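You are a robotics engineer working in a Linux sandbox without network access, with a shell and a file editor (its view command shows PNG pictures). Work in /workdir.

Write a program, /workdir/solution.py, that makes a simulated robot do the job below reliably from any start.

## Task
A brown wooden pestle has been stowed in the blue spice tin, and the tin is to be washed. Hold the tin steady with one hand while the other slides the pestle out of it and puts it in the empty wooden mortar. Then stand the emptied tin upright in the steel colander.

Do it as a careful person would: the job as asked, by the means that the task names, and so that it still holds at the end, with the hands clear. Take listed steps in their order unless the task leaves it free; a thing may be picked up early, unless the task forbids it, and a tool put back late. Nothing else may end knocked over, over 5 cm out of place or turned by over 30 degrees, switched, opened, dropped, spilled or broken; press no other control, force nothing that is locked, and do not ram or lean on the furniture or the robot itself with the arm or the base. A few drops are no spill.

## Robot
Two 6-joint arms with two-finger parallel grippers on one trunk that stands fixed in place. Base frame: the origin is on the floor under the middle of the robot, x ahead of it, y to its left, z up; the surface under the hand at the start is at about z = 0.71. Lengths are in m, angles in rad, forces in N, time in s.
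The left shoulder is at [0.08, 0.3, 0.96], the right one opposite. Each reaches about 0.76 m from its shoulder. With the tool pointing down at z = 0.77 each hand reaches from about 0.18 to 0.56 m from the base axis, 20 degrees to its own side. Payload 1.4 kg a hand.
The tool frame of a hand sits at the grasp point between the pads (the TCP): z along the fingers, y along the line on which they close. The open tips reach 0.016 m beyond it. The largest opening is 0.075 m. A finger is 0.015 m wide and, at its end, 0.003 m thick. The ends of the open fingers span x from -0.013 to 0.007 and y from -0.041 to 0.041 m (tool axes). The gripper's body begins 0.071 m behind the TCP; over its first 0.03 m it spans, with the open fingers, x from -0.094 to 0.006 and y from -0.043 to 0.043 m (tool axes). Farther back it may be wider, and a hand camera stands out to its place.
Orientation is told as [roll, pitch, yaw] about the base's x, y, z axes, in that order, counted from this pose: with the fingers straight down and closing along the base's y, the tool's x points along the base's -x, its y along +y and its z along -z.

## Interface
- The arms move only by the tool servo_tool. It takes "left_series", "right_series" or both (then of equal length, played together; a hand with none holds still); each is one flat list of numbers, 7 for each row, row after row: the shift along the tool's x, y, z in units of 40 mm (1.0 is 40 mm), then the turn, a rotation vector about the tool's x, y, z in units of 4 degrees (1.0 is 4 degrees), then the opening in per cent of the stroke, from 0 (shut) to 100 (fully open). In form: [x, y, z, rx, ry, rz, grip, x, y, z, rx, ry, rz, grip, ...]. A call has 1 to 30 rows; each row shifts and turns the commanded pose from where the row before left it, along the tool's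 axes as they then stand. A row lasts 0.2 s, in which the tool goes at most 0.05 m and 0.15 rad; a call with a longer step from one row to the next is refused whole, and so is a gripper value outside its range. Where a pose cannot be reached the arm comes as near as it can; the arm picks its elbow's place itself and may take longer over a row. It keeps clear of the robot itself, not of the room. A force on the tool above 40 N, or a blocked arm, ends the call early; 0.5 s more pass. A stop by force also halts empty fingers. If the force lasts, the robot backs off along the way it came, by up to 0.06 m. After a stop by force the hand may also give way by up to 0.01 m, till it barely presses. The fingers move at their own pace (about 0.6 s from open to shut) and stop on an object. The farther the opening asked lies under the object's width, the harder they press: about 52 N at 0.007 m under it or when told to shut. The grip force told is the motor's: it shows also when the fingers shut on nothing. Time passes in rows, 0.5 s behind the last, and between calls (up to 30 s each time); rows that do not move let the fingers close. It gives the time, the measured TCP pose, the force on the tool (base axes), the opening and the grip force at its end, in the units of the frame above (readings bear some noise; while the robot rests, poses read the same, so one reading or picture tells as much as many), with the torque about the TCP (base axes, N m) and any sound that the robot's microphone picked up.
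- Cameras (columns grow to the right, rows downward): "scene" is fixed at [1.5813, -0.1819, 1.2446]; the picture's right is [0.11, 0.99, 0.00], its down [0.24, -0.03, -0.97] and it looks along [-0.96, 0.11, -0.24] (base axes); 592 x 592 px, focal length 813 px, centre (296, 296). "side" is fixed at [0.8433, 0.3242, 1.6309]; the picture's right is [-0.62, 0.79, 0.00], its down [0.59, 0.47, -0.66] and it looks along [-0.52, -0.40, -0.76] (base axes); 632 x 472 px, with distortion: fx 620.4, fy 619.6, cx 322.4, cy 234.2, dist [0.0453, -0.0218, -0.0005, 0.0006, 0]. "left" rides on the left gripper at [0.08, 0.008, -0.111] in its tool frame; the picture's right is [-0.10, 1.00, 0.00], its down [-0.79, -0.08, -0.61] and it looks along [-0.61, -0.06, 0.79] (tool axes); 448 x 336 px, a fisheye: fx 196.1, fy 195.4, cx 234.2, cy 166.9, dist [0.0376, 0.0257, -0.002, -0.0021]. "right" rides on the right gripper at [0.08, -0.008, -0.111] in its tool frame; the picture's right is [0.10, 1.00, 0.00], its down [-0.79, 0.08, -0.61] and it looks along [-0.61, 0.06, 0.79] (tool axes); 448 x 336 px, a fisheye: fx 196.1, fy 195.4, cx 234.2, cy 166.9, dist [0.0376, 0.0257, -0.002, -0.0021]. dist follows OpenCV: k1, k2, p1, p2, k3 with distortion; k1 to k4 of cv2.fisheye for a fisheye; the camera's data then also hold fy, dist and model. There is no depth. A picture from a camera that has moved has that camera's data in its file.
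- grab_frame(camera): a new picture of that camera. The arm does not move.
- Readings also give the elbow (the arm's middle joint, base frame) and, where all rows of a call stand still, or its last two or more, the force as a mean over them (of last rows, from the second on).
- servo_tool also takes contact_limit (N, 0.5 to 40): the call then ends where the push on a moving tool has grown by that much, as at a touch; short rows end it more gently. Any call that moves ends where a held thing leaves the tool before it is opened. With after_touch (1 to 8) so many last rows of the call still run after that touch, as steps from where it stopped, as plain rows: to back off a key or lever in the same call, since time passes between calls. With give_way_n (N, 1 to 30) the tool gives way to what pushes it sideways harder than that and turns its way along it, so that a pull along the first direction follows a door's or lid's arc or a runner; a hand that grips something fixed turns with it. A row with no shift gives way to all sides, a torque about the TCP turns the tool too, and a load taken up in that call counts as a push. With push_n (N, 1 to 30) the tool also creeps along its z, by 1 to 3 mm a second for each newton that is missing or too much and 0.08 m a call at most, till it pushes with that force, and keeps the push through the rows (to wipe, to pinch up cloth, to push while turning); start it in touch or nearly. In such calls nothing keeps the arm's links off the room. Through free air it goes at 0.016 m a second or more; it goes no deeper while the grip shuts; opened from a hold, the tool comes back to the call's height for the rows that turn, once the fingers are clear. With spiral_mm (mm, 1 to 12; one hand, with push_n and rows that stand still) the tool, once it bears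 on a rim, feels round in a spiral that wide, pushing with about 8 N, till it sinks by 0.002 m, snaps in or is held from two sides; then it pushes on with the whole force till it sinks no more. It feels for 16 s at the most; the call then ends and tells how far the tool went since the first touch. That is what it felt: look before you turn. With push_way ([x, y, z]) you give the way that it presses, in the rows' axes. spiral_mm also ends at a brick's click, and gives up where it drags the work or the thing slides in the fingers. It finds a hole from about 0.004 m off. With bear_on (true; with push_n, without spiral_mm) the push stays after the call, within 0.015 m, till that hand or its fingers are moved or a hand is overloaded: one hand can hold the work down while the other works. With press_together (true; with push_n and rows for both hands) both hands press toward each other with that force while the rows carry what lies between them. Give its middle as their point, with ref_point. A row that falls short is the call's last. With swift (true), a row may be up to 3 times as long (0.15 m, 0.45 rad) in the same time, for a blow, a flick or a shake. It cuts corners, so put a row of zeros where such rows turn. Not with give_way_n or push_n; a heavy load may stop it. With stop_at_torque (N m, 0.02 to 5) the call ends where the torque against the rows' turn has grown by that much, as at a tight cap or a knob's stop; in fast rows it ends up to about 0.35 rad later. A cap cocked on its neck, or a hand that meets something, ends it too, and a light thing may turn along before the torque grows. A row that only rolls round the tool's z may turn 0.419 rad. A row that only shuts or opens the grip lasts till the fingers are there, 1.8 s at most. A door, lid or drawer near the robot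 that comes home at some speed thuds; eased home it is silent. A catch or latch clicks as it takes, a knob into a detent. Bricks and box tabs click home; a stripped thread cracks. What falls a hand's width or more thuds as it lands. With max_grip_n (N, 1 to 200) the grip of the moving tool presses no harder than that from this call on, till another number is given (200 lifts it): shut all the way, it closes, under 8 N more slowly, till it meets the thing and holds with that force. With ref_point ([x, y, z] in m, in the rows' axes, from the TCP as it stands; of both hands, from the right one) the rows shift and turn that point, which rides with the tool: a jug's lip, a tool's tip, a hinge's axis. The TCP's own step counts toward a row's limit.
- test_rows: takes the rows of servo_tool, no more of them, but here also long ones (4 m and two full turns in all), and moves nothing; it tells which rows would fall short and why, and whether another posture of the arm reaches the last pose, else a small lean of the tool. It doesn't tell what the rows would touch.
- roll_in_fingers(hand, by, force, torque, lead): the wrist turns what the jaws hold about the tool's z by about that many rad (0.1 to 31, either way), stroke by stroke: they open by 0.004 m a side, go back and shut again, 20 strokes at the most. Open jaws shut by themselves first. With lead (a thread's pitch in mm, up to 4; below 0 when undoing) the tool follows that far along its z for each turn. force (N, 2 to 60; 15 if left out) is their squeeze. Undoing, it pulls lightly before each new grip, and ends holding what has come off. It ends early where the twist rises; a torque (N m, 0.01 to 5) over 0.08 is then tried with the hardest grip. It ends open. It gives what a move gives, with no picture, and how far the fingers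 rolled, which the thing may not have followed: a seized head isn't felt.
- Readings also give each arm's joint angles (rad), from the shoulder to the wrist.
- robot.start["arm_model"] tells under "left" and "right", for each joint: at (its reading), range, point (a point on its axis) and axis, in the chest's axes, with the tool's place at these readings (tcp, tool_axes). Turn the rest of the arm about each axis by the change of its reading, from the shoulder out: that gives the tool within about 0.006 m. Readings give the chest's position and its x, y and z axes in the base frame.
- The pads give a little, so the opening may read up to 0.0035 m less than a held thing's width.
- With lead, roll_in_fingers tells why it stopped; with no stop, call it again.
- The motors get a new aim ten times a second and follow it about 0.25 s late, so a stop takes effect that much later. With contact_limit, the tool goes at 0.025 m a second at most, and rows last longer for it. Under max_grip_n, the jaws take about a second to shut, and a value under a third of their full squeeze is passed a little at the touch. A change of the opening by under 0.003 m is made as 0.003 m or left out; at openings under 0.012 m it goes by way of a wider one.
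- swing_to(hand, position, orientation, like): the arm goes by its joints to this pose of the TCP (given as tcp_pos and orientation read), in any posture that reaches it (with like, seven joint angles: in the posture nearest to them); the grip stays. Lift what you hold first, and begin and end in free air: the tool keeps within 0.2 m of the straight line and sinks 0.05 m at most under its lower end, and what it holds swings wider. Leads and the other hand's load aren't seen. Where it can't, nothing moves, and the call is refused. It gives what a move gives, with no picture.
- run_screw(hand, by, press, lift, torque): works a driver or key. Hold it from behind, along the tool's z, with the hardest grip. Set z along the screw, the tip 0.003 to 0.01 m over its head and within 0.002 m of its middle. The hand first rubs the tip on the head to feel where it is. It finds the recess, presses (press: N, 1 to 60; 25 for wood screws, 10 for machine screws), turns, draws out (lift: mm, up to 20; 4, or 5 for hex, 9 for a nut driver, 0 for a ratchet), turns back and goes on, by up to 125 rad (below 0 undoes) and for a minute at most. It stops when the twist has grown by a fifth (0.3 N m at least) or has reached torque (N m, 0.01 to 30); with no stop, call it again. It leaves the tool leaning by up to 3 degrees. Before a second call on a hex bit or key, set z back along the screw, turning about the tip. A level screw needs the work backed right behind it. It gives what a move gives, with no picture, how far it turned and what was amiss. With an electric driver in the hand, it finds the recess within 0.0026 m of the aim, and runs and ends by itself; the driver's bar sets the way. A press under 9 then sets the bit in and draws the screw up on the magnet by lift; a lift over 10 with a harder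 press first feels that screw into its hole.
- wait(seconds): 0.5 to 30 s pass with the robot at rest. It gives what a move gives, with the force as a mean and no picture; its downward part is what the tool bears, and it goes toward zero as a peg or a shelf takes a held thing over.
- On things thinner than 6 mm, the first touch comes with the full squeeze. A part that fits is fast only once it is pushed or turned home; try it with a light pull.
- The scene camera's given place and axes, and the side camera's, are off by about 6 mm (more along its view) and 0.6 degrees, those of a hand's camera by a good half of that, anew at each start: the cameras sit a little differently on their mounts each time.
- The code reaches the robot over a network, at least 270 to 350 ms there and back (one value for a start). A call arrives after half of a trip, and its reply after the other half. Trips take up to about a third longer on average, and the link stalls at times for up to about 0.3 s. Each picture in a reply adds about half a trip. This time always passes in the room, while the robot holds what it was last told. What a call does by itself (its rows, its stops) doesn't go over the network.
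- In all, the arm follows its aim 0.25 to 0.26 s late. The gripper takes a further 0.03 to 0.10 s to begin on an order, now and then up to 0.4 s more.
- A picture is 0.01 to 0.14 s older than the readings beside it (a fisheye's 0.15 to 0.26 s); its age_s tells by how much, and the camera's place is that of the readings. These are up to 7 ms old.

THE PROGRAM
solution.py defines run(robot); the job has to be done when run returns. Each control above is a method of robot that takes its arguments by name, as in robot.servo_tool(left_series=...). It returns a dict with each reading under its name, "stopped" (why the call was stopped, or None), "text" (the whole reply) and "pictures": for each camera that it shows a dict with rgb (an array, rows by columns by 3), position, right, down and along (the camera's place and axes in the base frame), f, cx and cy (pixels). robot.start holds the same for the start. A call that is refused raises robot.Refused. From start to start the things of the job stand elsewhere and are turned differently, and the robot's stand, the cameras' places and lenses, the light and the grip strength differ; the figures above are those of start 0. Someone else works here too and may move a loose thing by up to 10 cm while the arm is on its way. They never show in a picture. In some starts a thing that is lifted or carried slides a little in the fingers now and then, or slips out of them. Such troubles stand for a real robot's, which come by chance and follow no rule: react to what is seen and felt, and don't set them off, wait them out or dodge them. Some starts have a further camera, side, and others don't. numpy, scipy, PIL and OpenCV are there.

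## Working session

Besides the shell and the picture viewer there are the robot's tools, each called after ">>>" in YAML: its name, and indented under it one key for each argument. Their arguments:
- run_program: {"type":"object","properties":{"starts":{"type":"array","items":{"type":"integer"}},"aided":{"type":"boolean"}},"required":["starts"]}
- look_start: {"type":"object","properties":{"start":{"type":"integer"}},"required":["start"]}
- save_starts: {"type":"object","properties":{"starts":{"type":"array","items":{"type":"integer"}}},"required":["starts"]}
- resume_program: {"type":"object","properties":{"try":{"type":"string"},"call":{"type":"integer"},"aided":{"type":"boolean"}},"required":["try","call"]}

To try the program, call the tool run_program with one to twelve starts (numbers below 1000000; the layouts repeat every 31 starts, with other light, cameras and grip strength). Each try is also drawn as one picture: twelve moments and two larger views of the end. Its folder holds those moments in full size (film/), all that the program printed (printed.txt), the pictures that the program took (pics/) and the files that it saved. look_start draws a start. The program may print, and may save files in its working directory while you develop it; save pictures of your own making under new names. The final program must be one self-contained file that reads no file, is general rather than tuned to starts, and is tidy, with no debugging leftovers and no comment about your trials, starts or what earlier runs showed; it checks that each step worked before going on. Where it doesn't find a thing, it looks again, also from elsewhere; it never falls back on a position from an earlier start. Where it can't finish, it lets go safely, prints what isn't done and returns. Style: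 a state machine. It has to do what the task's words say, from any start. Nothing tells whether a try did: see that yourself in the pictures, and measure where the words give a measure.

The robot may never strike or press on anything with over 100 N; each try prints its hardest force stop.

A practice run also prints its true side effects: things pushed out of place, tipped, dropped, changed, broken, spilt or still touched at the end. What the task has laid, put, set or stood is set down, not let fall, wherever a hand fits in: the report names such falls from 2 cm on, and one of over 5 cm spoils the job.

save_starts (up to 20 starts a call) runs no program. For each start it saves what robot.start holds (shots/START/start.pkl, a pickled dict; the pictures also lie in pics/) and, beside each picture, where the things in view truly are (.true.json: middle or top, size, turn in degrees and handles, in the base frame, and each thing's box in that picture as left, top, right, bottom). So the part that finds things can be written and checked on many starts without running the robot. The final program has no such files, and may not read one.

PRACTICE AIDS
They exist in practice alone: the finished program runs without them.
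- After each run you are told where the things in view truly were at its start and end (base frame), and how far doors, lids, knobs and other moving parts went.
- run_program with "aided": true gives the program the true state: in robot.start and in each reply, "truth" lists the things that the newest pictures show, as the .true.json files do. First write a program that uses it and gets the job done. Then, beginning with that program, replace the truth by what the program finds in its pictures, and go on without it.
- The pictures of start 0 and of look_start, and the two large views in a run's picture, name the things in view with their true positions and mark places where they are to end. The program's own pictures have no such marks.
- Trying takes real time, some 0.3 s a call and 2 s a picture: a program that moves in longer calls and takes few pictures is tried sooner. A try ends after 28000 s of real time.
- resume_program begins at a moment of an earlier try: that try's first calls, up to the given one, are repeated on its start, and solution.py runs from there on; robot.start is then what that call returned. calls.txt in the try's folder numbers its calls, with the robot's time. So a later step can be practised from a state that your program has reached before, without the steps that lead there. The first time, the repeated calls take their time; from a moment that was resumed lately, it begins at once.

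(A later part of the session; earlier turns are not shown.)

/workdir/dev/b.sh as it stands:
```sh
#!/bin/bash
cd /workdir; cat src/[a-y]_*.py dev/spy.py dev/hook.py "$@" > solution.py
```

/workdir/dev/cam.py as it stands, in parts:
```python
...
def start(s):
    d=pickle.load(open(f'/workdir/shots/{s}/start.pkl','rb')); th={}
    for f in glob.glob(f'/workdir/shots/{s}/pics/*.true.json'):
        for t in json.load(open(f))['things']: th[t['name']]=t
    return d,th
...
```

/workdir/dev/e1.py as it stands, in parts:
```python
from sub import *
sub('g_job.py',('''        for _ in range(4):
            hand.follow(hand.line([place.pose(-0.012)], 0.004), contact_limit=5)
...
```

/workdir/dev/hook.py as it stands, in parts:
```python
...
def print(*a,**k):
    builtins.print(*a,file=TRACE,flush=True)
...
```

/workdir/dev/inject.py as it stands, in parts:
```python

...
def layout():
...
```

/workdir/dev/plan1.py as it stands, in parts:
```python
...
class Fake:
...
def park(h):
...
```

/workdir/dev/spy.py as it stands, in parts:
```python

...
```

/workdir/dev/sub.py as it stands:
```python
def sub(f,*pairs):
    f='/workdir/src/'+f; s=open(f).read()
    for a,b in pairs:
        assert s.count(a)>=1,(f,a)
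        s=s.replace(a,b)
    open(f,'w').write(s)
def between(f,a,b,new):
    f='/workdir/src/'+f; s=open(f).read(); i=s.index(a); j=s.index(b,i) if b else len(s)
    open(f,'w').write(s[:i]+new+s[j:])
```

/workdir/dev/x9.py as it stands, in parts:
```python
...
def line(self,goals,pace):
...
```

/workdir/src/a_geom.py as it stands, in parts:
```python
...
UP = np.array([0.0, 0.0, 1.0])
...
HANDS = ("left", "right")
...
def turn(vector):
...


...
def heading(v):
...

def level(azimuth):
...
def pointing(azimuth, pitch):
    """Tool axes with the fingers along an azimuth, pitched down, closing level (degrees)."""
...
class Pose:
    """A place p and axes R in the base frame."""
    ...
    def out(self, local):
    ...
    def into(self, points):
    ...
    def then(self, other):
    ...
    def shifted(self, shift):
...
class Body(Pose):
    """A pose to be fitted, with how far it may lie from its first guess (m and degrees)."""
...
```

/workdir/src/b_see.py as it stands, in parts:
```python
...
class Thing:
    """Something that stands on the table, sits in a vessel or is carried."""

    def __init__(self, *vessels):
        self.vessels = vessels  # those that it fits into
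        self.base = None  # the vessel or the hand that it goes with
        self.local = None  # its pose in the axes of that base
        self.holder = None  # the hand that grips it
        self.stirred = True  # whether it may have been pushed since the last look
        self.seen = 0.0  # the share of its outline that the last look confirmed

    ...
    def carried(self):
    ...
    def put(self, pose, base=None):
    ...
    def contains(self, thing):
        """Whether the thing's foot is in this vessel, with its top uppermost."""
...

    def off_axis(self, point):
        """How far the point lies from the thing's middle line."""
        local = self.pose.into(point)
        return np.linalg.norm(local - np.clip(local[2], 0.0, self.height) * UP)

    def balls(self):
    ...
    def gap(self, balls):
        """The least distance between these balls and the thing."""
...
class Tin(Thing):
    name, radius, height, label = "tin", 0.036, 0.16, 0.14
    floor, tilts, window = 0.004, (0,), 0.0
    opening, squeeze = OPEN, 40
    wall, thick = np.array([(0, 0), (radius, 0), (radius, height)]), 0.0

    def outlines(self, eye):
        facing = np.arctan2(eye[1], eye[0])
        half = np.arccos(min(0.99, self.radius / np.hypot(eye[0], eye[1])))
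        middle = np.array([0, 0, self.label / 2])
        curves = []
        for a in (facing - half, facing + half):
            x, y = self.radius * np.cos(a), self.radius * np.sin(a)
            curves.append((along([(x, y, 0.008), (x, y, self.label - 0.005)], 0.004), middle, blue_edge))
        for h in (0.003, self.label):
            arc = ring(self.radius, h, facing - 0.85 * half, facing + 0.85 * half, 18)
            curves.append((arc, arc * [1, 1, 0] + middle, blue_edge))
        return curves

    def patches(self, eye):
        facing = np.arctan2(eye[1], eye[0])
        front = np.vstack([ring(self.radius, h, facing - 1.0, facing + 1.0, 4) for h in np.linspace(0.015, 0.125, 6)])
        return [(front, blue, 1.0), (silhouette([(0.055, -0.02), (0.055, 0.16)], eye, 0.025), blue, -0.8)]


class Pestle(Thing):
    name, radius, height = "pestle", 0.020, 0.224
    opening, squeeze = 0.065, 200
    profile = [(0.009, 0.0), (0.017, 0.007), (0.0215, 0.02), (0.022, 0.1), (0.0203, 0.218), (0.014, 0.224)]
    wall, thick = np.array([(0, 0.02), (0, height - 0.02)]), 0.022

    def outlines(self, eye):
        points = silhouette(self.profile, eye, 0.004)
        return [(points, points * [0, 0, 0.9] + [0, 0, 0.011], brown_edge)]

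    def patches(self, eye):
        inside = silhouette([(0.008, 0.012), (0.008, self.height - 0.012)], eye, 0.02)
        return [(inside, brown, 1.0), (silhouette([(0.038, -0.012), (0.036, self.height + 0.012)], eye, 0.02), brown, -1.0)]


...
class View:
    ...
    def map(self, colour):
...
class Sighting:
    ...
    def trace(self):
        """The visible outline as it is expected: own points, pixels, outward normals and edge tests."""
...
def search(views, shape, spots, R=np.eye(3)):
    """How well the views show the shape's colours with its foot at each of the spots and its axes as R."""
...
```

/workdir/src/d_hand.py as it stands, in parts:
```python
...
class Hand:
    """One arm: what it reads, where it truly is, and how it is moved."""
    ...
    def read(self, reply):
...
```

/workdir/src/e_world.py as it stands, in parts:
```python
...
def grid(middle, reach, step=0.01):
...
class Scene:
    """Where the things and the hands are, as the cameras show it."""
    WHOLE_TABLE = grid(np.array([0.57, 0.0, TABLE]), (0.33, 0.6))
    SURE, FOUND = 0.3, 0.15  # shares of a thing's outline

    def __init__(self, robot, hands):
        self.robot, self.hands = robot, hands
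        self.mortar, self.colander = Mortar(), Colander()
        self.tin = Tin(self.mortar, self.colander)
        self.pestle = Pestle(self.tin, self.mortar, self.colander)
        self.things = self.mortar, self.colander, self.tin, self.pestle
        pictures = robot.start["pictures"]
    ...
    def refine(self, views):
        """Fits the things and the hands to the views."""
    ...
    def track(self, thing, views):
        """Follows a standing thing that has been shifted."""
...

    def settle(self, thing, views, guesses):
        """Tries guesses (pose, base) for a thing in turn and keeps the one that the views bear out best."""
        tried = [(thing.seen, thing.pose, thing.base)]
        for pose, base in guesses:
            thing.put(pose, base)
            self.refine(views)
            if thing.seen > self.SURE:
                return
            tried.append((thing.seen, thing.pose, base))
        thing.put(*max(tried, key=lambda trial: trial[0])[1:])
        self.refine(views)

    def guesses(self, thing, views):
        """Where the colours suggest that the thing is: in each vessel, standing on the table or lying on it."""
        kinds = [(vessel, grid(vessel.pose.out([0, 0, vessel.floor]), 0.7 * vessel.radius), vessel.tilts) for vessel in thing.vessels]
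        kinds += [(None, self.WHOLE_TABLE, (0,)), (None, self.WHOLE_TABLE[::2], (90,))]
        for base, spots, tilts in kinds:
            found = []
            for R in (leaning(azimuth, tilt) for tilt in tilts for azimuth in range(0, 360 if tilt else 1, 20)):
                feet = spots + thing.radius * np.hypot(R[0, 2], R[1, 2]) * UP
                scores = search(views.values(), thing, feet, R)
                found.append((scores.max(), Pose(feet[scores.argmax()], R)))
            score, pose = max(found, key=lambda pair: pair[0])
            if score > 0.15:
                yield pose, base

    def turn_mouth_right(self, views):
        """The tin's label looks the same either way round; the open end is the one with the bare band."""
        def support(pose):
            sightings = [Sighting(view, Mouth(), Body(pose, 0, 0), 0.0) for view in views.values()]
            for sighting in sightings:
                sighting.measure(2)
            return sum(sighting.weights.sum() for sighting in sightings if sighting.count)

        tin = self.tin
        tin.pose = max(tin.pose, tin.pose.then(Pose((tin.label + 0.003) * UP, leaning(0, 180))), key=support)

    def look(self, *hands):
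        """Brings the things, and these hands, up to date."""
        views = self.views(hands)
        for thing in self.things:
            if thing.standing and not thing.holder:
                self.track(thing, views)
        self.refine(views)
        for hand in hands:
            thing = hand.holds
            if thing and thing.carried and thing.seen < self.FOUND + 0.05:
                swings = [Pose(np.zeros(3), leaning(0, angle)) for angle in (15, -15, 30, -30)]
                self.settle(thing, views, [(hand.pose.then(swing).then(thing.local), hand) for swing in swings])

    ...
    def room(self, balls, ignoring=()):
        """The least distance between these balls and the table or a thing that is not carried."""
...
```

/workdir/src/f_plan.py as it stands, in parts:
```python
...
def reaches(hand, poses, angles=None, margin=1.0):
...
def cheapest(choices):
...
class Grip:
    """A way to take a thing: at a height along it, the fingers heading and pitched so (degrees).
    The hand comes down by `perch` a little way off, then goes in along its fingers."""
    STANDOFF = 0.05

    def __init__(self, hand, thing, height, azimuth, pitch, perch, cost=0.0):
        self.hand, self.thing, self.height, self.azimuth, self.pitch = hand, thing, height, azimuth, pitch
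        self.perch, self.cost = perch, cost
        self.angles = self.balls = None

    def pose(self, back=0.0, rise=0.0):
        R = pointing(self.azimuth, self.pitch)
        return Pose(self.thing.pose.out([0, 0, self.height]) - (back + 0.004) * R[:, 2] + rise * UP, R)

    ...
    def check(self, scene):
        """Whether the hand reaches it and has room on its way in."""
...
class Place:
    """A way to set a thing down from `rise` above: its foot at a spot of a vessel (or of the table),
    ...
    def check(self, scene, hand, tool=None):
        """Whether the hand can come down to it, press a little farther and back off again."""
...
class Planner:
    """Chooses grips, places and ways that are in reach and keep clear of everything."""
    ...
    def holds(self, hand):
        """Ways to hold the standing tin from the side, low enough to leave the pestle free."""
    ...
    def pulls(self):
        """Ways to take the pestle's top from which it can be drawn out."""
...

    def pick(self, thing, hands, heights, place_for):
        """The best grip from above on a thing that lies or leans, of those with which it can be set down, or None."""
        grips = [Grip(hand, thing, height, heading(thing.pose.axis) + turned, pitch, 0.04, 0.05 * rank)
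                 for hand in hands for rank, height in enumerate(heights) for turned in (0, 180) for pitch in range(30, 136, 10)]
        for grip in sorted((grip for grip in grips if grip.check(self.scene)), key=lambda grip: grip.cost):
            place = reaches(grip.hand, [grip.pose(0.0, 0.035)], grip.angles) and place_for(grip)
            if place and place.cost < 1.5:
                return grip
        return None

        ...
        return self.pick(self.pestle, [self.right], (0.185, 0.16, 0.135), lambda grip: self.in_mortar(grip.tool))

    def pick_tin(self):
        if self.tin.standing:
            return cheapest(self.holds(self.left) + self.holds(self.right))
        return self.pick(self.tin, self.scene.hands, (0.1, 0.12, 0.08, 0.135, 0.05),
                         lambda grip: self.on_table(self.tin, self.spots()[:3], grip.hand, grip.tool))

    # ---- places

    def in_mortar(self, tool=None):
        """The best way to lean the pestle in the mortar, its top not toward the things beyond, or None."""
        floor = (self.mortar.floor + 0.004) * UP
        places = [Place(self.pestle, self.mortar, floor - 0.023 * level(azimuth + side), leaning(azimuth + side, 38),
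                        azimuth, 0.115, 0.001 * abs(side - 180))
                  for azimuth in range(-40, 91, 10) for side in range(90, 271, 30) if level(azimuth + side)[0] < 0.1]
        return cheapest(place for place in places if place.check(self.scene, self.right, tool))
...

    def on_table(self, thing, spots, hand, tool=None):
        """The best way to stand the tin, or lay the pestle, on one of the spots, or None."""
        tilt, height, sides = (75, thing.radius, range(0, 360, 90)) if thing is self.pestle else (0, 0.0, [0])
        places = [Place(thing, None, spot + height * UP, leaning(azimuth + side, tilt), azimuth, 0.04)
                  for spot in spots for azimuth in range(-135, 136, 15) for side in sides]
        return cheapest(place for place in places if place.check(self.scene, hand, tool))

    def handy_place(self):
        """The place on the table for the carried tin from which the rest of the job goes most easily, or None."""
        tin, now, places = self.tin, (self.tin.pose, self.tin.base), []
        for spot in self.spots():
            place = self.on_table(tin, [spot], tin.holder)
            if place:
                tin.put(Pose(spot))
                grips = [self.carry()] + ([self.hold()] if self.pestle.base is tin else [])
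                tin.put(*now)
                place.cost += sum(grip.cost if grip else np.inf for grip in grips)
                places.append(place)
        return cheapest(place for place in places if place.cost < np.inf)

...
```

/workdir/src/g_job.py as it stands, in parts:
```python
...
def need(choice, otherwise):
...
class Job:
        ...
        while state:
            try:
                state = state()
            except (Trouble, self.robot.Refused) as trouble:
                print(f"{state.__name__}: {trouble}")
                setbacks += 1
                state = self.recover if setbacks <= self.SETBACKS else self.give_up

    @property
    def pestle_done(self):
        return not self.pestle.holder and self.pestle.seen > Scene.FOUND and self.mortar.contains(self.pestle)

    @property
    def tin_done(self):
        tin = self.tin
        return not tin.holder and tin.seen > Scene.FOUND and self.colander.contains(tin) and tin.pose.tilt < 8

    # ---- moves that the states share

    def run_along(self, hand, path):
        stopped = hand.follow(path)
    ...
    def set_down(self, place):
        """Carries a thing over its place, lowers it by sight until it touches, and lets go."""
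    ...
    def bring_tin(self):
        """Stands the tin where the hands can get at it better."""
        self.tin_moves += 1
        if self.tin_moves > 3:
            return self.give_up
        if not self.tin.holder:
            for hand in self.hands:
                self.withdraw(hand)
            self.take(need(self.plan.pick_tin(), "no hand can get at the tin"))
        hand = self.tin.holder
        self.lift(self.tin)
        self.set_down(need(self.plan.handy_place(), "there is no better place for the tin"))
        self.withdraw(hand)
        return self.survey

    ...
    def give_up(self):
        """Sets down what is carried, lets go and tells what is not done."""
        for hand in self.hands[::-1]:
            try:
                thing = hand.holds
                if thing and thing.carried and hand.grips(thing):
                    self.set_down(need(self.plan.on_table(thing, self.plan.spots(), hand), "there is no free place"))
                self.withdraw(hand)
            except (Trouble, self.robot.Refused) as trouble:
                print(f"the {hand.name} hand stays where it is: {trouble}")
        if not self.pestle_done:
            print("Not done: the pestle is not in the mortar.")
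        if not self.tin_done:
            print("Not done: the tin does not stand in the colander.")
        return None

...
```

```bash
cd /workdir; sed -n '/injected/,$p' runs/014_start2/trace.txt | cut -c1-250 | head -16; echo; sed -n '/injected/,$p' runs/014_start14/trace.txt | cut -c1-250 | grep look | head -8; echo;  grep -B6 -A8 "not found" runs/014_start0/trace.txt | cut -c1-250; cat dev/x7.py; cat dev/lib.py | head -30
```

```text
injected ('place_tin', 0.55) [0.546 0.147 0.952] 0.0
place_tin: the tin slipped out of the left hand
STATE recover #121 cpu 29
  #123 l n6 at [0.504 0.163 1.123] miss [-5.3 -0.  -1.1] [-0.1 -1.1 -0.1] F [4.2, -1.3, 2.7] w 0.0749 
  #124 l n14 at [0.296 0.318 1.051] miss [ 2.5 -3.1 -1.7] [-0.4  0.2  0.1] F [2.4, -1.3, 3.7] w 0.0749 
STATE survey #124 cpu 29
  #128 look mor 0.72 e[-7, 11, 0] | col 0.73 e[-4, 1, -2] | tin 0.19 e[4, -12, 45] t0/91 | pes 0.48 e[-17, -7, 0] t45/50 l[-1, 0, -17][-2.3, 3.1, 0.8] r[-6, 14, 2][-5.7, -3.6, 3.7]
  #128 look mor 0.72 e[-7, 11, 0] | col 0.72 e[-4, 2, -2] | tin 0.21 e[-14, 46, 39] t78/91 | pes 0.48 e[-16, -5, 0] t45/50 l[-1, 0, -17][-2.3, 3.1, 0.8] r[-6, 14, 2][-5.7, -3.7, 3.6]
  #128 look mor 0.73 e[-7, 11, 0] | col 0.73 e[-4, 2, -2] | tin 0.16 e[6, -21, 45] t0/91 | pes 0.49 e[-16, -4, 0] t45/50 l[0, 0, -16][-2.4, 3.3, 0.8] r[-5, 14, 2][-5.7, -3.7, 3.6]
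  #128 look mor 0.72 e[-7, 12, 0] | col 0.74 e[-4, 2, -2] | tin 0.65 e[-13, 23, -3] t90/91 | pes 0.50 e[-16, -4, 0] t45/50 l[-1, 0, -17][-2.4, 3.0, 0.8] r[-6, 13, 2][-5.6, -3.6, 3.8]
STATE take_tin #128 cpu 42
STATE bring_tin #128 cpu 42
bring_tin: no hand can get at the tin
STATE recover #128 cpu 44
STATE survey #128 cpu 44
  #132 look mor 0.71 e[-7, 12, 0] | col 0.75 e[-4, 2, -2] | tin 0.65 e[-7, 7, -4] t90/91 | pes 0.44 e[-19, -10, 0] t45/50 l[-2, 0, -17][-2.2, 3.0, 0.8] r[-5, 13, 3][-5.6, -3.5, 3.9]

  #73 look mor 0.72 e[1, 3, 0] | col 0.45 e[0, 0, -2] | tin 0.64 e[-1, 1, 0] t0/0 | pes 0.01 [493, -111, 1126] t25 l[8, 7, -16][3.1, 2.2, 2.2] r[7, 3, 0][-3.5, -4.6, 3.5]
  #73 look mor 0.72 e[1, 3, 0] | col 0.45 e[0, 0, -2] | tin 0.64 e[-1, 1, 0] t0/0 | pes 0.19 [582, -135, 848] t25 l[8, 7, -16][3.0, 2.2, 2.3] r[5, 4, 0][-3.7, -4.8, 3.5]
  #73 look mor 0.72 e[1, 3, 0] | col 0.44 e[0, 0, -2] | tin 0.64 e[-1, 1, 0] t0/0 | pes 0.06 [579, -209, 822] t0 l[7, 6, -16][3.1, 2.0, 1.9] r[5, 4, 0][-3.8, -5.0, 3.5]
  #73 look mor 0.71 e[1, 3, 0] | col 0.45 e[0, 0, -2] | tin 0.64 e[-1, 1, 0] t0/0 | pes 0.07 [381, -216, 722] t94 l[8, 7, -16][3.0, 2.2, 2.2] r[6, 4, 0][-3.7, -4.8, 3.5]
  #73 look mor 0.72 e[1, 3, 0] | col 0.44 e[0, 0, -2] | tin 0.64 e[-1, 1, 0] t0/0 | pes 0.19 [581, -139, 850] t23 l[8, 7, -16][3.0, 2.2, 2.3] r[5, 4, 0][-3.7, -4.9, 3.5]
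  #80 look mor 0.66 e[2, 4, 0] | col 0.51 e[0, 0, -2] | tin 0.66 e[-1, 1, 0] t0/0 | pes 0.22 [581, -139, 850] t23 l[3, 7, -14][3.3, 2.1, 1.9]
  #84 look mor 0.65 e[2, 4, 0] | col 0.51 e[0, 0, -2] | tin 0.66 e[-1, 1, 0] t0/0 | pes 0.22 [581, -139, 851] t23 l[2, 7, -14][3.1, 1.8, 2.2]
  #88 look mor 0.64 e[2, 4, 0] | col 0.48 e[0, 0, -2] | tin 0.66 e[-1, 1, 0] t0/0 | pes 0.22 [581, -138, 851] t23 l[2, 7, -14][3.3, 1.9, 2.4]

  #76 r n8 at [ 0.457 -0.33   0.889] miss [-3.9  1.2  1.5] [-0.8 -0.5 -0.8] F [1.0, -1.0, 0.6] w 0.0413 
  #78 r n5 at [ 0.437 -0.349  0.93 ] miss [-8.  -0.2  1.9] [-0.2 -0.7 -1.2] F [3.3, -0.3, -1.8] w 0.0749 
  #79 r n3 at [ 0.392 -0.381  0.933] miss [1.6 2.5 0.2] [-0.1 -0.2  0.1] F [1.1, -0.5, 1.1] w 0.0749 
  #80 r n15 at [ 0.299 -0.323  1.049] miss [ 1.7 -2.2  0.2] [ 0.3 -0.1 -0.4] F [-2.0, -1.5, -3.7] w 0.0749 
STATE survey #80 cpu 20
  #84 look mor 0.60 e[2, 6, 0] | col 0.10 e[-182, -667, -2] | tin 0.58 e[1, 4, 0] t0/0 | pes 0.58 e[-2, 4, -7] t46/49 l[9, 12, -14][5.3, 0.9, -1.2] r[8, 7, -16][1.9, -0.2, 3.2]
not found: colander
STATE look_elsewhere #84 cpu 21
  #85 r n1 at [ 0.311 -0.32   1.042] miss [-0.3  0.2 -0.2] [-0.  -0.1  0. ] F [-0.9, -0.9, -2.3] w 0.0749 
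  #86 r n3 at [ 0.361 -0.321  1.066] miss [ 0.9 -0.8  3.6] [-0.5  0.7  0. ] F [-6.2, -1.6, -7.1] w 0.0749 
STATE survey #86 cpu 21
  #90 look mor 0.61 e[3, 7, 0] | col 0.43 e[3, 4, -2] | tin 0.58 e[2, 5, 0] t0/0 | pes 0.53 e[1, 8, -7] t46/49 l[10, 13, -14][5.3, 1.1, -1.2] r[12, 8, -17][1.6, 0.8, 3.2]
STATE take_tin #90 cpu 22
  #92 l n6 at [ 0.486 -0.043  0.807] miss [ 4.3 -1.4 -1.3] [-0.1  0.6  0.5] F [3.5, -2.8, -3.3] w 0.0749 
 take tin left h 0.125 az 0 pitch 45 cost 0.15
from replay import *
_r=Planner.route
def route(self,hand,goal):
    try: return _r(self,hand,goal)
    except Trouble as e:
        print(e); S=self.scene
        def room(q):
            b=hand.balls(q); return {t.name[:3]:int(1000*t.gap(b)) for t in S.things if not t.carried},int(1000*((b[:,2]-b[:,3]).min()-TABLE)),int(1000*apart(b,S.other(hand).balls()))
        last=hand.solve(goal,margin=0.3); print('start',hand.pose.p.round(3),room(hand.angles),'end',room(last))
        for rise in (0.04,0.13):
            q=raised(hand,hand.pose,rise)
            if q is not None: print(rise,[ (hand.true(hand.chain.forward(a)[0]).p.round(3).tolist(),room(a)) for a in np.linspace(hand.angles,q,5)[1:]])
        raise End()
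Planner.route=route
for s in sys.argv[1:]:
    try: Job(Replay(s)).work()
    except (Trouble,End) as e: print('end',e)
import glob,sys
sys.path.insert(0,'/workdir/dev')
for f in sorted(glob.glob('/workdir/src/[a-y]_*.py')): exec(compile(open(f).read(),f,'exec'))
from cam import start; from mont import mont
import pickle,time
R0=np.diag([-1.,1,-1])
def rpose(r,h): return Pose(r[h+'_tcp_pos'],Rotation.from_euler('xyz',r[h+'_orientation']).as_matrix()@R0)
def cpose(c): return Pose(c['position'],Rotation.from_matrix(np.column_stack([c['right'],c['down'],c['along']])).as_matrix())
def draw(view,sights,k=2,box=None):
    im=cv2.resize(view.lens['rgb'][...,::-1],None,fx=k,fy=k,interpolation=cv2.INTER_CUBIC)
    if view.screen is not None:
        m=cv2.resize((view.screen<5).astype(np.uint8),None,fx=k,fy=k,interpolation=cv2.INTER_NEAREST)
        cv2.drawContours(im,cv2.findContours(m,cv2.RETR_LIST,cv2.CHAIN_APPROX_SIMPLE)[0],-1,(255,0,255),1)
    for s in sights:
        if s.view is not view or not s.count: continue
        for p in view.project(s.body.out(s.points)): cv2.circle(im,tuple(((p+.5)*k-.5).astype(int).tolist()),1,(0,255,0),-1)
        for p,w in zip(s.edges,s.weights):
            if w>0.3: cv2.circle(im,tuple(((p+.5)*k-.5).astype(int).tolist()),1,(0,255,255),-1)
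    if box is not None: im=im[box[1]*k:box[3]*k,box[0]*k:box[2]*k]
    return im
```

View /workdir/runs/014_start2/film.png

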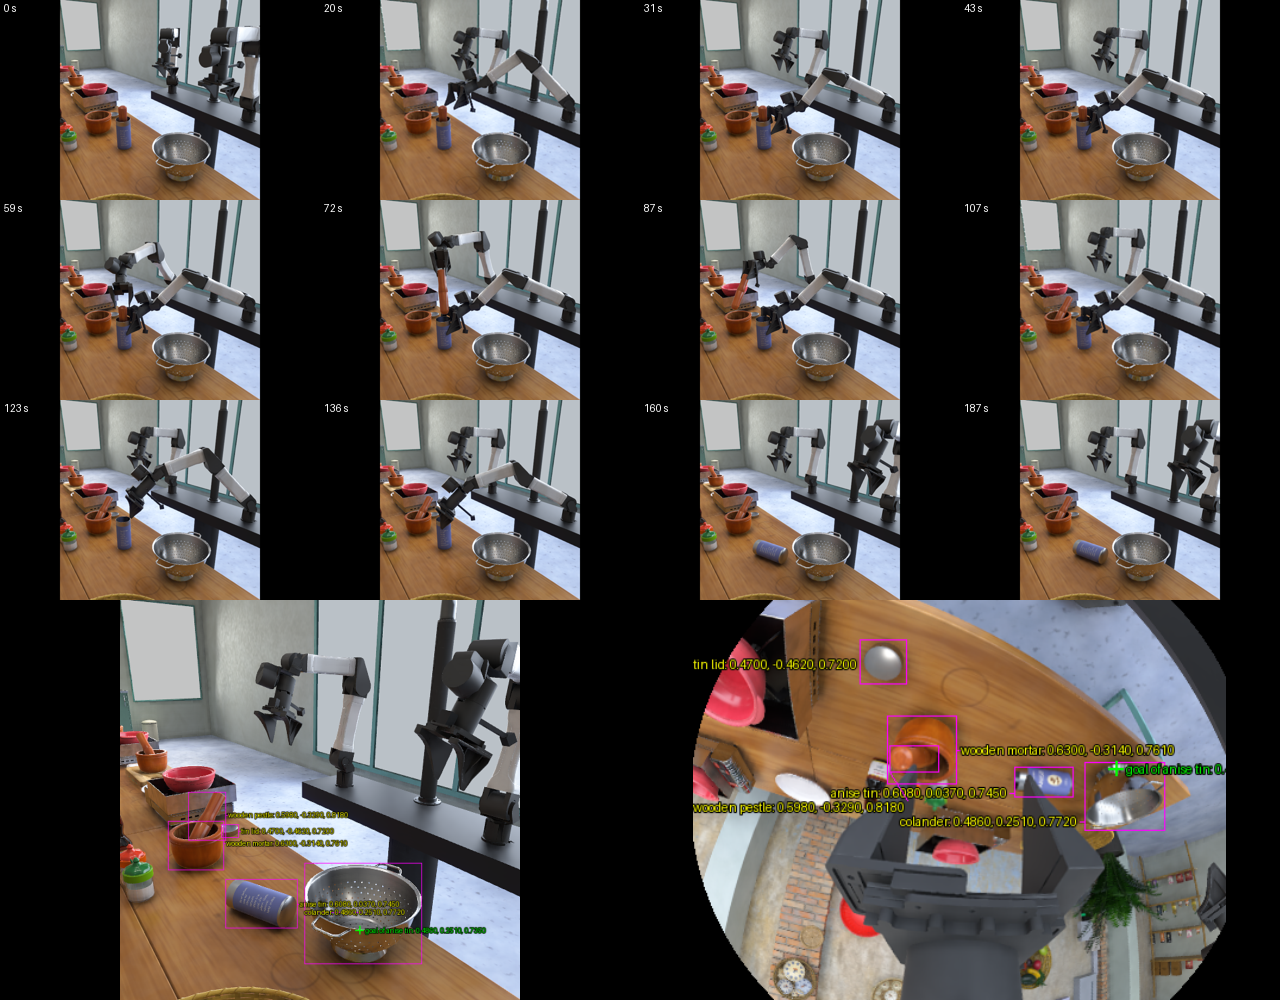

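```bash
cd /workdir/dev; cat > seen.py <<'EOF'
import re,sys,glob,numpy as np
S={};A={}
for f in sorted(glob.glob('../runs/%s_*/trace.txt'%sys.argv[1])):
    L=open(f).read().split('\n'); 
    for i,l in enumerate(L):
        if ' look ' in l and ' look ' not in L[i+1]:
            sv=L[i+1].startswith('STATE') and 'r[' in l and ' l[' in l
            for m in re.finditer(r'(mor|col|tin|pes) ([\d.]+) e\[(-?\d+), (-?\d+), (-?\d+)\]',l):
                if max(abs(int(m[k])) for k in (3,4,5))<25: (S if sv else A).setdefault(m[1],[]).append((float(m[2]),f.split('/')[2][1:]+l.split()[0]))
for T in (S,A):
    for k,v in T.items(): print(k,len(v),np.percentile([x[0] for x in v],[1,5,50]),sorted(v)[:5])
    print()
EOF
python seen.py '01[234]'; cat plan1.py
```

```text
mor 144 [0.53 0.55 0.67] [(0.53, '13_start28#84'), (0.53, '13_start29#91'), (0.53, '14_start5#176'), (0.54, '13_start28#4'), (0.54, '14_start19#4')]
col 144 [0.43 0.48 0.63] [(0.37, '14_start15#69'), (0.43, '13_start30#91'), (0.43, '14_start0#90'), (0.44, '12_start17#89'), (0.44, '14_start14#73')]
tin 144 [0.3529 0.43   0.6   ] [(0.21, '12_start8#173'), (0.34, '12_start17#4'), (0.37, '14_start19#4'), (0.41, '14_start12#61'), (0.42, '14_start12#155')]
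pes 133 [0.3032 0.35   0.54  ] [(0.26, '13_start29#91'), (0.3, '13_start30#91'), (0.31, '12_start11#84'), (0.31, '14_start3#169'), (0.34, '13_start29#143')]

mor 966 [0.4  0.45 0.6 ] [(0.32, '12_start21#51'), (0.33, '12_start21#47'), (0.35, '12_start21#10'), (0.36, '14_start1#112'), (0.36, '14_start5#139')]
col 949 [0.3248 0.4    0.55  ] [(0.04, '13_start28#43'), (0.09, '13_start28#51'), (0.13, '13_start28#39'), (0.25, '13_start29#59'), (0.29, '13_start29#43')]
tin 966 [0.28   0.3325 0.6   ] [(0.13, '14_start6#167'), (0.18, '14_start6#149'), (0.18, '14_start6#163'), (0.2, '14_start6#159'), (0.24, '14_start13#114')]
pes 950 [0.2449 0.32   0.56  ] [(0.17, '14_start10#82'), (0.19, '13_start30#127'), (0.2, '13_start30#123'), (0.21, '13_start29#102'), (0.22, '13_start29#106')]

from lib import *
class Fake:
    def __init__(s,d): s.start=d
    def grab_frame(s,camera): return s.start
def park(h):
    h.angles=h.solve(h.park); h.reading=h.chain.forward(h.angles)[0]
def setto(h,g):
    h.angles=g.angles; h.reading=h.chain.forward(g.angles)[0]
if __name__=='__main__':
  for s in map(int,sys.argv[1:]):
    d,th=start(s); R=Fake(d); H=[Hand(R,n) for n in HANDS]; S=Scene(R,H); P=Planner(S); l,r=H; t=time.time(); miss=S.survey(); t1=time.time()
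    out=[s,miss,[round(float(x.seen),2) for x in S.things]]
    try:
        park(r); g=P.hold(); t2=time.time()
        if g is None: raise Trouble('no hold')
        out+=['hold',g.azimuth,g.height,'%.2f'%g.cost]
        path=P.route(l,g.pose(0.05,0.13)); t3=time.time(); setto(l,g); l.shape=hand_balls(0.07)
        p=P.pull()
        if p is None: raise Trouble('no pull')
        out+=['pull',p.azimuth,p.pitch,round(0.224-p.height,3),round(1000*apart(l.balls(),p.balls))]
        m=P.in_mortar(p.tool); out+=['mortar',m and (m.azimuth,round(heading(m.R[:,2])),'%.2f'%m.cost)]
        S.pestle.put(m.pose(0,p.tool).then(p.tool.inverse()),S.mortar)
        c=P.carry(); out+=['carry',c and (c.azimuth,c.pitch,'%.2f'%c.cost),'t %.1f %.1f %.1f'%(t1-t,t2-t1,t3-t2)]
    except Trouble as e: out.append(e)
    print(*out,flush=True)
```

```bash
cd /workdir/dev; cat > e2.py <<'EOF'
from sub import *
between('e_world.py','    def settle(self, thing','    def turn_mouth_right','''    def settle(self, thing, views, guesses):
        """Tries guesses (pose, base) for a thing and takes the best one if the views bear it out."""
        tried = [(max(thing.seen, self.LIKELY), thing.pose, thing.base)]
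        for pose, base in guesses:
            thing.put(pose, base)
            self.refine(views)
            tried.append((thing.seen, thing.pose, base))
        thing.put(*max(tried, key=lambda trial: trial[0])[1:])
        self.refine(views)

    def guesses(self, thing, views):
        """Where the colours suggest that the thing is: in each vessel, standing on the table or lying on it."""
        kinds = [(vessel, grid(vessel.pose.out([0, 0, vessel.floor]), 0.7 * vessel.radius), vessel.tilts) for vessel in thing.vessels]
        kinds += [(None, self.WHOLE_TABLE[::2 if tilt else 1], [tilt]) for tilt in thing.rests]
        for base, spots, tilts in kinds:
            found = []
            for R in (leaning(azimuth, tilt) for tilt in tilts for azimuth in range(0, 360 if tilt else 1, 20)):
                feet = spots + thing.radius * np.hypot(R[0, 2], R[1, 2]) * UP
                scores = search(views.values(), thing, feet, R)
                if base:
                    scores *= base.off_axis(feet + thing.height / 2 * R[:, 2]) < 0.7 * base.radius
                found.append((scores.max(), Pose(feet[scores.argmax()], R)))
            score, pose = max(found, key=lambda pair: pair[0])
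            if score > 0.15:
                yield pose, base

''')
between('e_world.py','    def look(self, *hands)','    def room(','''    def update(self, views):
        for thing in self.things:
            if thing.standing and not thing.holder:
                self.track(thing, views)
        self.refine(views)

    def look(self, hand):
        """Brings the things and this hand up to date."""
        views, thing = self.views([hand]), hand.holds
        self.update(views)
        if thing and thing.carried and thing.seen < self.LIKELY:
            swings = [Pose(np.zeros(3), leaning(0, angle)) for angle in (15, -15, 30, -30)]
            self.settle(thing, views, [(hand.pose.then(swing).then(thing.local), hand) for swing in swings])

    def survey(self):
        """Looks all over the table for whatever no hand holds. Returns the names of the things not found."""
        views = self.views(self.hands)
        if self.pestle.local is None:
            for thing in (self.mortar, self.colander, self.tin):
                thing.put(Pose(self.WHOLE_TABLE[search(views.values(), thing, self.WHOLE_TABLE).argmax()]))
            self.pestle.put(self.tin.pose.shifted(self.tin.floor * UP), self.tin)
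        self.update(views)
        for thing in self.things:
            if thing.seen < self.SURE and not thing.holder:
                self.settle(thing, views, self.guesses(thing, views))
        if self.tin.pose.tilt > 20 and not self.tin.holder:
            self.turn_mouth_right(views)
        missing = [thing.name for thing in self.things if thing.seen < self.FOUND and not thing.holder]
        if not missing:
            self.fixed = {name: Body(body, 0.0005, 0.03) for name, body in self.fixed.items()}
        return missing

''')
sub('e_world.py',("SURE, FOUND = 0.3, 0.15","SURE, LIKELY, FOUND = 0.33, 0.24, 0.15"))
sub('b_see.py',('''    def off_axis(self, point):
        """How far the point lies from the thing's middle line."""
        local = self.pose.into(point)
        return np.linalg.norm(local - np.clip(local[2], 0.0, self.height) * UP)
''','''    def off_axis(self, points):
        """How far the points lie from the thing's middle line."""
        local = self.pose.into(points)
        return np.linalg.norm(local - np.clip(local[..., 2:], 0.0, self.height) * UP, axis=-1)
'''),
('''    """Something that stands on the table, sits in a vessel or is carried."""
''','''    """Something that rests on the table, sits in a vessel or is carried."""
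    rests = (0,)  # the tilts at which it can rest on the table
'''),
('''    floor, tilts, window = 0.004, (0,), 0.0
''','''    floor, tilts, window, rests = 0.004, (0,), 0.0, (0, 90)
'''),
('''    opening, squeeze = 0.065, 200
''','''    opening, squeeze, rests = 0.065, 200, (90,)
'''),
('''    def off_axis(''','''    @property
    def middle(self):
        return self.pose.out([0, 0, self.height / 2])

    def off_axis('''))
sub('g_job.py',('''        return not self.pestle.holder and self.pestle.seen > Scene.FOUND and self.mortar.contains(self.pestle)
''','''        pestle, mortar = self.pestle, self.mortar
        return not pestle.holder and pestle.seen > Scene.FOUND and mortar.contains(pestle) and mortar.off_axis(pestle.middle) < mortar.radius
'''))
sub('f_plan.py',('''    """A way to take a thing: at a height along it, the fingers heading and pitched so (degrees).
''','''    """A way to take a thing: at a height along it, the fingers heading, pitched and rolled round it so (degrees).
'''),
('perch, cost=0.0):\n        self.hand, self.thing','perch, cost=0.0, roll=0):\n        self.hand, self.thing'),
('self.perch, self.cost = perch, cost','self.perch, self.cost, self.roll = perch, cost, roll'),
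('        R = pointing(self.azimuth, self.pitch)\n','        R = turn(np.radians(self.roll) * self.thing.pose.axis) @ pointing(self.azimuth, self.pitch)\n'),
('''        grips = [Grip(hand, thing, height, heading(thing.pose.axis) + turned, pitch, 0.04, 0.05 * rank)
                 for hand in hands for rank, height in enumerate(heights) for turned in (0, 180) for pitch in range(30, 136, 10)]
''','''        grips = [Grip(hand, thing, height, heading(thing.pose.axis) + turned, pitch, 0.04, 0.05 * rank + 0.005 * abs(roll), roll)
                 for hand in hands for rank, height in enumerate(heights) for turned in (0, 180)
                 for pitch in range(30, 136, 15) for roll in (0, -15, 15, -30, 30)]
'''))
EOF
python e2.py
cat > cover.py <<'EOF'
from plan1 import *
rng=np.random.default_rng(0); res=[]
for s in map(int,sys.argv[1:]):
    d,th=start(s); R=Fake(d); H=[Hand(R,n) for n in HANDS]; S=Scene(R,H); P=Planner(S); l,r=H; S.survey(); park(l); park(r)
    S.pestle.put(S.mortar.pose.then(Pose([0.02,0,0.03],leaning(180,48))),S.mortar); t0=S.tin.pose.p.copy()
    for k in range(8):
        while True:
            a=rng.uniform(0,360); mid=t0+rng.uniform(0,0.4)*(S.colander.pose.p-t0)+np.r_[rng.normal(0,0.06,2),0.035]
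            S.tin.put(Pose(mid-0.08*level(a),leaning(a,90)))
            if min(x.gap(S.tin.balls()) for x in (S.mortar,S.colander))>0 and mid[0]>0.4: break
        t=time.time(); g=P.pick_tin(); t1=time.time()
        g2=g or P.pick(S.tin,H,(0.1,0.12,0.08,0.135,0.05),lambda grip: grip)
        print(s,mid[:2].round(2),round(a),'direct' if g else 'any' if g2 else 'NONE',g2 and (g2.hand.name,g2.height,round(g2.azimuth-heading(S.tin.pose.axis)),g2.pitch,g2.roll,'%.2f'%g2.cost),'%.1f'%(t1-t),flush=True)
EOF
(python cover.py 0 2 5 > c1.txt &  python cover.py 7 12 25 > c2.txt; wait); cat c1.txt c2.txt
```

```text
0 [ 0.57 -0.01] 229 direct ('right', 0.135, 180, 45, 15, '0.59') 5.2
0 [0.58 0.1 ] 293 direct ('right', 0.12, 180, 45, 30, '0.98') 3.7
0 [0.47 0.05] 196 NONE None 3.5
0 [ 0.47 -0.08] 309 any ('right', 0.1, 180, 90, 0, '0.20') 16.4
0 [0.55 0.07] 311 direct ('right', 0.1, 0, 105, 30, '0.98') 3.6
0 [ 0.5  -0.01] 10 any ('right', 0.12, 0, 60, 15, '0.49') 11.3
0 [ 0.48 -0.06] 222 direct ('right', 0.12, 180, 45, 0, '0.33') 6.2
0 [0.46 0.01] 247 direct ('left', 0.1, 0, 105, 15, '0.47') 4.1
2 [0.57 0.05] 49 any ('right', 0.05, 0, 45, 0, '0.36') 8.3
2 [0.6  0.14] 175 NONE None 4.2
2 [0.65 0.03] 206 direct ('right', 0.12, 180, 45, 0, '0.20') 4.8
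2 [0.64 0.17] 141 NONE None 4.5
2 [ 0.57 -0.03] 30 any ('right', 0.1, 0, 45, 0, '0.14') 22.2
2 [ 0.5  -0.03] 316 direct ('right', 0.12, 0, 90, 15, '0.47') 10.9
2 [0.48 0.  ] 162 direct ('left', 0.1, 180, 45, 0, '0.14') 4.6
2 [ 0.68 -0.06] 146 direct ('left', 0.135, 180, 45, -15, '0.63') 4.7
5 [0.69 0.14] 108 NONE None 4.1
5 [0.63 0.05] 131 NONE None 4.1
5 [0.69 0.  ] 159 direct ('right', 0.1, 180, 45, -30, '0.94') 3.8
5 [0.61 0.16] 342 NONE None 3.9
5 [0.57 0.  ] 191 direct ('right', 0.1, 180, 45, 0, '0.15') 4.1
5 [0.61 0.16] 256 NONE None 3.9
5 [0.56 0.18] 334 NONE None 3.8
5 [0.59 0.15] 353 NONE None 4.0
7 [0.66 0.04] 229 direct ('right', 0.08, 180, 45, 15, '0.78') 4.3
7 [0.66 0.18] 293 any ('left', 0.05, 0, 90, 30, '1.43') 3.8
7 [0.55 0.13] 196 direct ('right', 0.1, 180, 45, -15, '0.40') 3.6
7 [ 0.56 -0.04] 309 any ('left', 0.1, 0, 45, 0, '0.14') 12.7
7 [0.63 0.14] 311 NONE None 3.4
7 [0.59 0.04] 10 any ('left', 0.1, 0, 45, 0, '0.14') 15.6
7 [ 0.57 -0.  ] 222 direct ('left', 0.12, 180, 75, 15, '0.58') 5.0
7 [0.54 0.08] 247 direct ('right', 0.05, 180, 45, 0, '0.34') 4.2
12 [0.6  0.12] 49 any ('left', 0.08, 0, 45, 0, '0.45') 10.0
12 [0.63 0.22] 175 NONE None 3.9
12 [0.68 0.09] 206 direct ('left', 0.1, 180, 45, 15, '0.42') 4.1
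12 [0.67 0.24] 141 NONE None 4.1
12 [0.6  0.05] 30 any ('right', 0.08, 0, 45, 0, '0.30') 13.4
12 [0.53 0.03] 316 direct ('right', 0.12, 0, 90, 30, '0.92') 20.6
12 [0.51 0.07] 162 direct ('left', 0.1, 180, 45, 0, '0.14') 4.1
12 [ 0.7 -0. ] 146 direct ('left', 0.135, 180, 45, 0, '0.43') 4.4
25 [0.6  0.22] 108 any ('left', 0.1, 180, 90, -15, '0.52') 5.4
25 [0.52 0.11] 131 direct ('left', 0.1, 180, 60, -15, '0.43') 5.3
25 [0.61 0.1 ] 159 direct ('left', 0.1, 180, 45, 0, '0.14') 3.8
25 [0.51 0.23] 342 any ('left', 0.12, 0, 75, 30, '0.95') 4.8
25 [0.48 0.09] 191 direct ('right', 0.1, 180, 45, 0, '0.14') 4.2
25 [0.54 0.26] 256 direct ('left', 0.12, 0, 105, 0, '0.27') 4.1
25 [0.48 0.28] 334 NONE None 3.6
25 [0.52 0.24] 353 any ('left', 0.135, 0, 75, 30, '1.24') 4.1
```

```bash
cd /workdir/dev; cat > e3.py <<'EOF'
from sub import *
between('f_plan.py','    def pick(self, thing','    # ---- places','''    def pick(self, thing, hands, heights, *uses):
        """The best grip from above on a thing that lies or leans, or None. It has to serve one of the uses, which give
        the place for a grip. What has rolled out among the other things on the table is left alone."""
        x, y, _ = thing.middle
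        if x > 0.75 or not self.mortar.pose.p[1] - 0.1 < y < self.colander.pose.p[1] + 0.2:
            return None
        grips = [Grip(hand, thing, height, heading(thing.pose.axis) + turned, pitch, 0.04, 0.05 * rank + 0.005 * abs(roll), roll)
                 for hand in hands for rank, height in enumerate(heights) for turned in (0, 180)
                 for pitch in range(30, 136, 15) for roll in (0, -15, 15, -30, 30)]
        grips = [grip for grip in grips if grip.check(self.scene) and reaches(grip.hand, [grip.pose(0.0, 0.035)], grip.angles)]
        for use in uses:
            for grip in sorted(grips, key=lambda grip: grip.cost):
                place = use(grip)
                if place and place.cost < 1.5:
                    return grip
        return None

    def pick_pestle(self):
        return self.pick(self.pestle, [self.right], (0.185, 0.16, 0.135), lambda grip: self.in_mortar(grip.tool))

    def pick_tin(self):
        """A grip with which the tin can be stood elsewhere or, failing that, laid the other way round."""
        if self.tin.standing:
            return cheapest(self.holds(self.left) + self.holds(self.right))
        return self.pick(self.tin, self.scene.hands, (0.1, 0.12, 0.08, 0.135, 0.05),
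                         lambda grip: self.stood(self.spots()[:3], grip.hand, grip.tool),
                         lambda grip: self.laid(self.tin, grip.hand, grip.tool))

''')
between('f_plan.py','    def on_table(self','    def handy_place','''    def stood(self, spots, hand, tool=None):
        """The best way to stand the tin on one of the spots, or None."""
        places = [Place(self.tin, None, spot, np.eye(3), azimuth, 0.04) for spot in spots for azimuth in range(-135, 136, 15)]
        return cheapest(place for place in places if place.check(self.scene, hand, tool))

    def laid(self, thing, hand, tool=None):
        """The best way to lay a thing on the table, with its top toward the robot if that can be, or None."""
        places = [Place(thing, None, spot + thing.radius * UP - 0.07 * level(top), leaning(top, 87), top + roll, 0.04, 3 + 3 * level(top)[0])
                  for spot in self.spots()[-2:] for top in range(0, 360, 20) for roll in (0, -30, 30)]
        return cheapest(place for place in places if place.check(self.scene, hand, tool))

''')
sub('f_plan.py',('self.on_table(tin, [spot], tin.holder)','self.stood([spot], tin.holder)'))
sub('g_job.py',('''        self.set_down(need(self.plan.handy_place(), "there is no better place for the tin"))
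''','''        place = self.plan.handy_place()
        if place is None and self.tin.pose.tilt > 20:
            place = self.plan.laid(self.tin, hand)
        self.set_down(need(place, "there is no better place for the tin"))
'''),
('self.tin_moves > 3','self.tin_moves > 4'),
('''                    self.set_down(need(self.plan.on_table(thing, self.plan.spots(), hand), "there is no free place"))
''','''                    place = self.plan.stood(self.plan.spots(), hand) if thing is self.tin else None
                    self.set_down(need(place or self.plan.laid(thing, hand), "there is no free place"))
'''))
EOF
python e3.py
sed -i 's/g2=g or P.pick.*/g2=g; g=g and P.stood(P.spots()[:3],g.hand,g.tool); lay=g2 and not g and P.laid(S.tin,g2.hand,g2.tool)/; s/,flush=True)/,lay and (round(heading(lay.R[:,2])),round(lay.cost,2)),flush=True)/' cover.py
cat >> cover.py <<'EOF'
    S.tin.put(Pose(t0)); S.pestle.put(Pose(t0),S.tin); p=cheapest(P.pulls()); m=P.laid(S.pestle,r,p.tool); print('pestle laid',m and (round(heading(m.R[:,2])),m.azimuth,m.cost))
EOF
(python cover.py 0 2 > c1.txt &  python cover.py 7 25 > c2.txt; wait); cat c1.txt c2.txt
```

```text
0 [ 0.57 -0.01] 229 direct ('right', 0.135, 180, 45, 15, '0.59') 4.7 False
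0 [0.58 0.1 ] 293 direct ('right', 0.12, 180, 45, 30, '0.98') 4.0 False
0 [0.47 0.05] 196 NONE None 3.3 None
0 [ 0.47 -0.08] 309 any ('left', 0.08, 0, 60, 15, '0.53') 21.1 (-140, np.float64(1.42))
0 [0.55 0.07] 311 direct ('right', 0.1, 0, 105, 30, '0.98') 3.9 False
0 [ 0.5  -0.01] 10 any ('right', 0.05, 0, 90, 15, '0.82') 15.8 (140, np.float64(1.46))
0 [ 0.48 -0.06] 222 direct ('right', 0.12, 180, 45, 0, '0.33') 6.3 False
0 [0.46 0.01] 247 direct ('left', 0.1, 0, 105, 15, '0.47') 4.0 False
pestle laid (160, 160, np.float64(1.156163817618107))
2 [0.57 0.05] 49 NONE None 14.6 None
2 [0.6  0.14] 175 NONE None 3.4 None
2 [0.65 0.03] 206 direct ('right', 0.12, 180, 45, 0, '0.20') 3.7 False
2 [0.64 0.17] 141 NONE None 3.4 None
2 [ 0.57 -0.03] 30 any ('right', 0.1, 0, 60, 0, '0.26') 19.3 (140, np.float64(1.45))
2 [ 0.5  -0.03] 316 direct ('right', 0.12, 0, 90, 15, '0.47') 8.5 False
2 [0.48 0.  ] 162 direct ('left', 0.1, 180, 45, 0, '0.14') 3.6 False
2 [ 0.68 -0.06] 146 direct ('left', 0.135, 180, 45, -15, '0.63') 3.7 False
pestle laid (-100, 260, np.float64(3.574750658031918))
7 [0.66 0.04] 229 direct ('right', 0.08, 180, 45, 15, '0.78') 3.7 False
7 [0.66 0.18] 293 any ('left', 0.05, 0, 90, 30, '1.43') 4.4 (-140, np.float64(1.46))
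7 [0.55 0.13] 196 direct ('right', 0.1, 180, 45, -15, '0.40') 3.6 False
7 [ 0.56 -0.04] 309 NONE None 31.6 None
7 [0.63 0.14] 311 NONE None 3.4 None
7 [0.59 0.04] 10 any ('right', 0.08, 0, 60, 15, '0.56') 22.9 (140, np.float64(1.36))
7 [ 0.57 -0.  ] 222 direct ('left', 0.12, 180, 75, 15, '0.58') 4.8 False
7 [0.54 0.08] 247 direct ('right', 0.05, 180, 45, 0, '0.34') 3.7 False
pestle laid (160, 160, np.float64(0.4859039187736323))
25 [0.52 0.17] 49 NONE None 25.8 None
25 [0.55 0.26] 175 NONE None 3.2 None
25 [0.6  0.14] 206 direct ('left', 0.1, 180, 45, 0, '0.14') 3.5 False
25 [0.59 0.29] 141 NONE None 3.8 None
25 [0.53 0.09] 30 direct ('left', 0.08, 0, 105, -30, '1.07') 18.8 False
25 [0.44 0.08] 316 direct ('right', 0.1, 0, 105, 15, '0.47') 9.2 False
25 [0.43 0.12] 162 direct ('left', 0.1, 180, 45, 0, '0.15') 3.3 False
25 [0.62 0.05] 146 direct ('left', 0.1, 180, 45, 0, '0.14') 3.3 False
pestle laid None
```

```bash
cd /workdir/dev; cat > e3.py <<'EOF'
from sub import *
sub('f_plan.py',('for spot in self.spots()[-2:] for top in range(0, 360, 20) for roll in (0, -30, 30)]','for spot in self.spots()[1:3] for top in range(0, 360, 20) for roll in (0, -30, 30, -90, 90)]'),
('3 + 3 * level(top)[0]','2 + 2 * level(top)[0]'),
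('for grip in sorted(grips, key=lambda grip: grip.cost):','for grip in sorted(grips, key=lambda grip: grip.cost)[:40]:'))
EOF
python e3.py
(python cover.py 0 2 > c1.txt &  python cover.py 7 25 > c2.txt; wait); cat c1.txt c2.txt | grep -v direct
```

```text
0 [0.47 0.05] 196 NONE None 3.0 None
0 [ 0.47 -0.08] 309 any ('left', 0.08, 0, 60, 15, '0.53') 16.7 (-140, np.float64(1.0))
0 [ 0.5  -0.01] 10 any ('right', 0.12, 0, 75, 15, '0.54') 13.2 (140, np.float64(1.46))
pestle laid (160, 160, np.float64(0.7973392615435363))
2 [0.57 0.05] 49 any ('right', 0.05, 0, 45, 0, '0.36') 8.0 (120, np.float64(1.18))
2 [0.6  0.14] 175 NONE None 3.6 None
2 [0.64 0.17] 141 NONE None 3.5 None
2 [ 0.57 -0.03] 30 any ('right', 0.1, 0, 45, 0, '0.14') 15.0 (120, np.float64(1.13))
pestle laid (160, 160, np.float64(0.4044332416461076))
7 [0.66 0.18] 293 any ('left', 0.05, 0, 90, 30, '1.43') 4.2 (-140, np.float64(0.88))
7 [ 0.56 -0.04] 309 any ('left', 0.1, 0, 45, 0, '0.14') 12.6 (-120, np.float64(1.18))
7 [0.63 0.14] 311 NONE None 3.5 None
7 [0.59 0.04] 10 any ('left', 0.1, 0, 45, 0, '0.14') 13.5 (-120, np.float64(1.18))
pestle laid (160, 160, np.float64(0.3993633566546285))
25 [0.52 0.17] 49 any ('left', 0.08, 0, 45, 0, '0.35') 13.5 (-120, np.float64(1.5))
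25 [0.55 0.26] 175 NONE None 3.3 None
25 [0.59 0.29] 141 NONE None 3.9 None
25 [0.53 0.09] 30 any ('right', 0.1, 0, 45, 0, '0.14') 13.5 (140, np.float64(1.2))
pestle laid None
```

```bash
cd /workdir/dev; cat > inj1.py <<'EOF'
INJECT={2:('place_tin',.5),7:('place_tin',.35),12:('place_tin',.35),25:('place_tin',.4),20:('place_tin',.35),18:('place_tin',.4),26:('place_tin',.3),16:('place_pestle',.45),22:('place_pestle',.45)}
NOSIDE={25,18,26,28,17,29}
_init=Scene.__init__
def init(self,robot,hands):
    if layout() in NOSIDE: robot.start=dict(robot.start,pictures={k:v for k,v in robot.start['pictures'].items() if k!='side'})
    _init(self,robot,hands)
Scene.__init__=init
EOF
cd ..; bash dev/b.sh dev/layouts.txt dev/inject.py dev/inj1.py; python -c "import ast;ast.parse(open('solution.py').read())"
```

```text
(no output)
```

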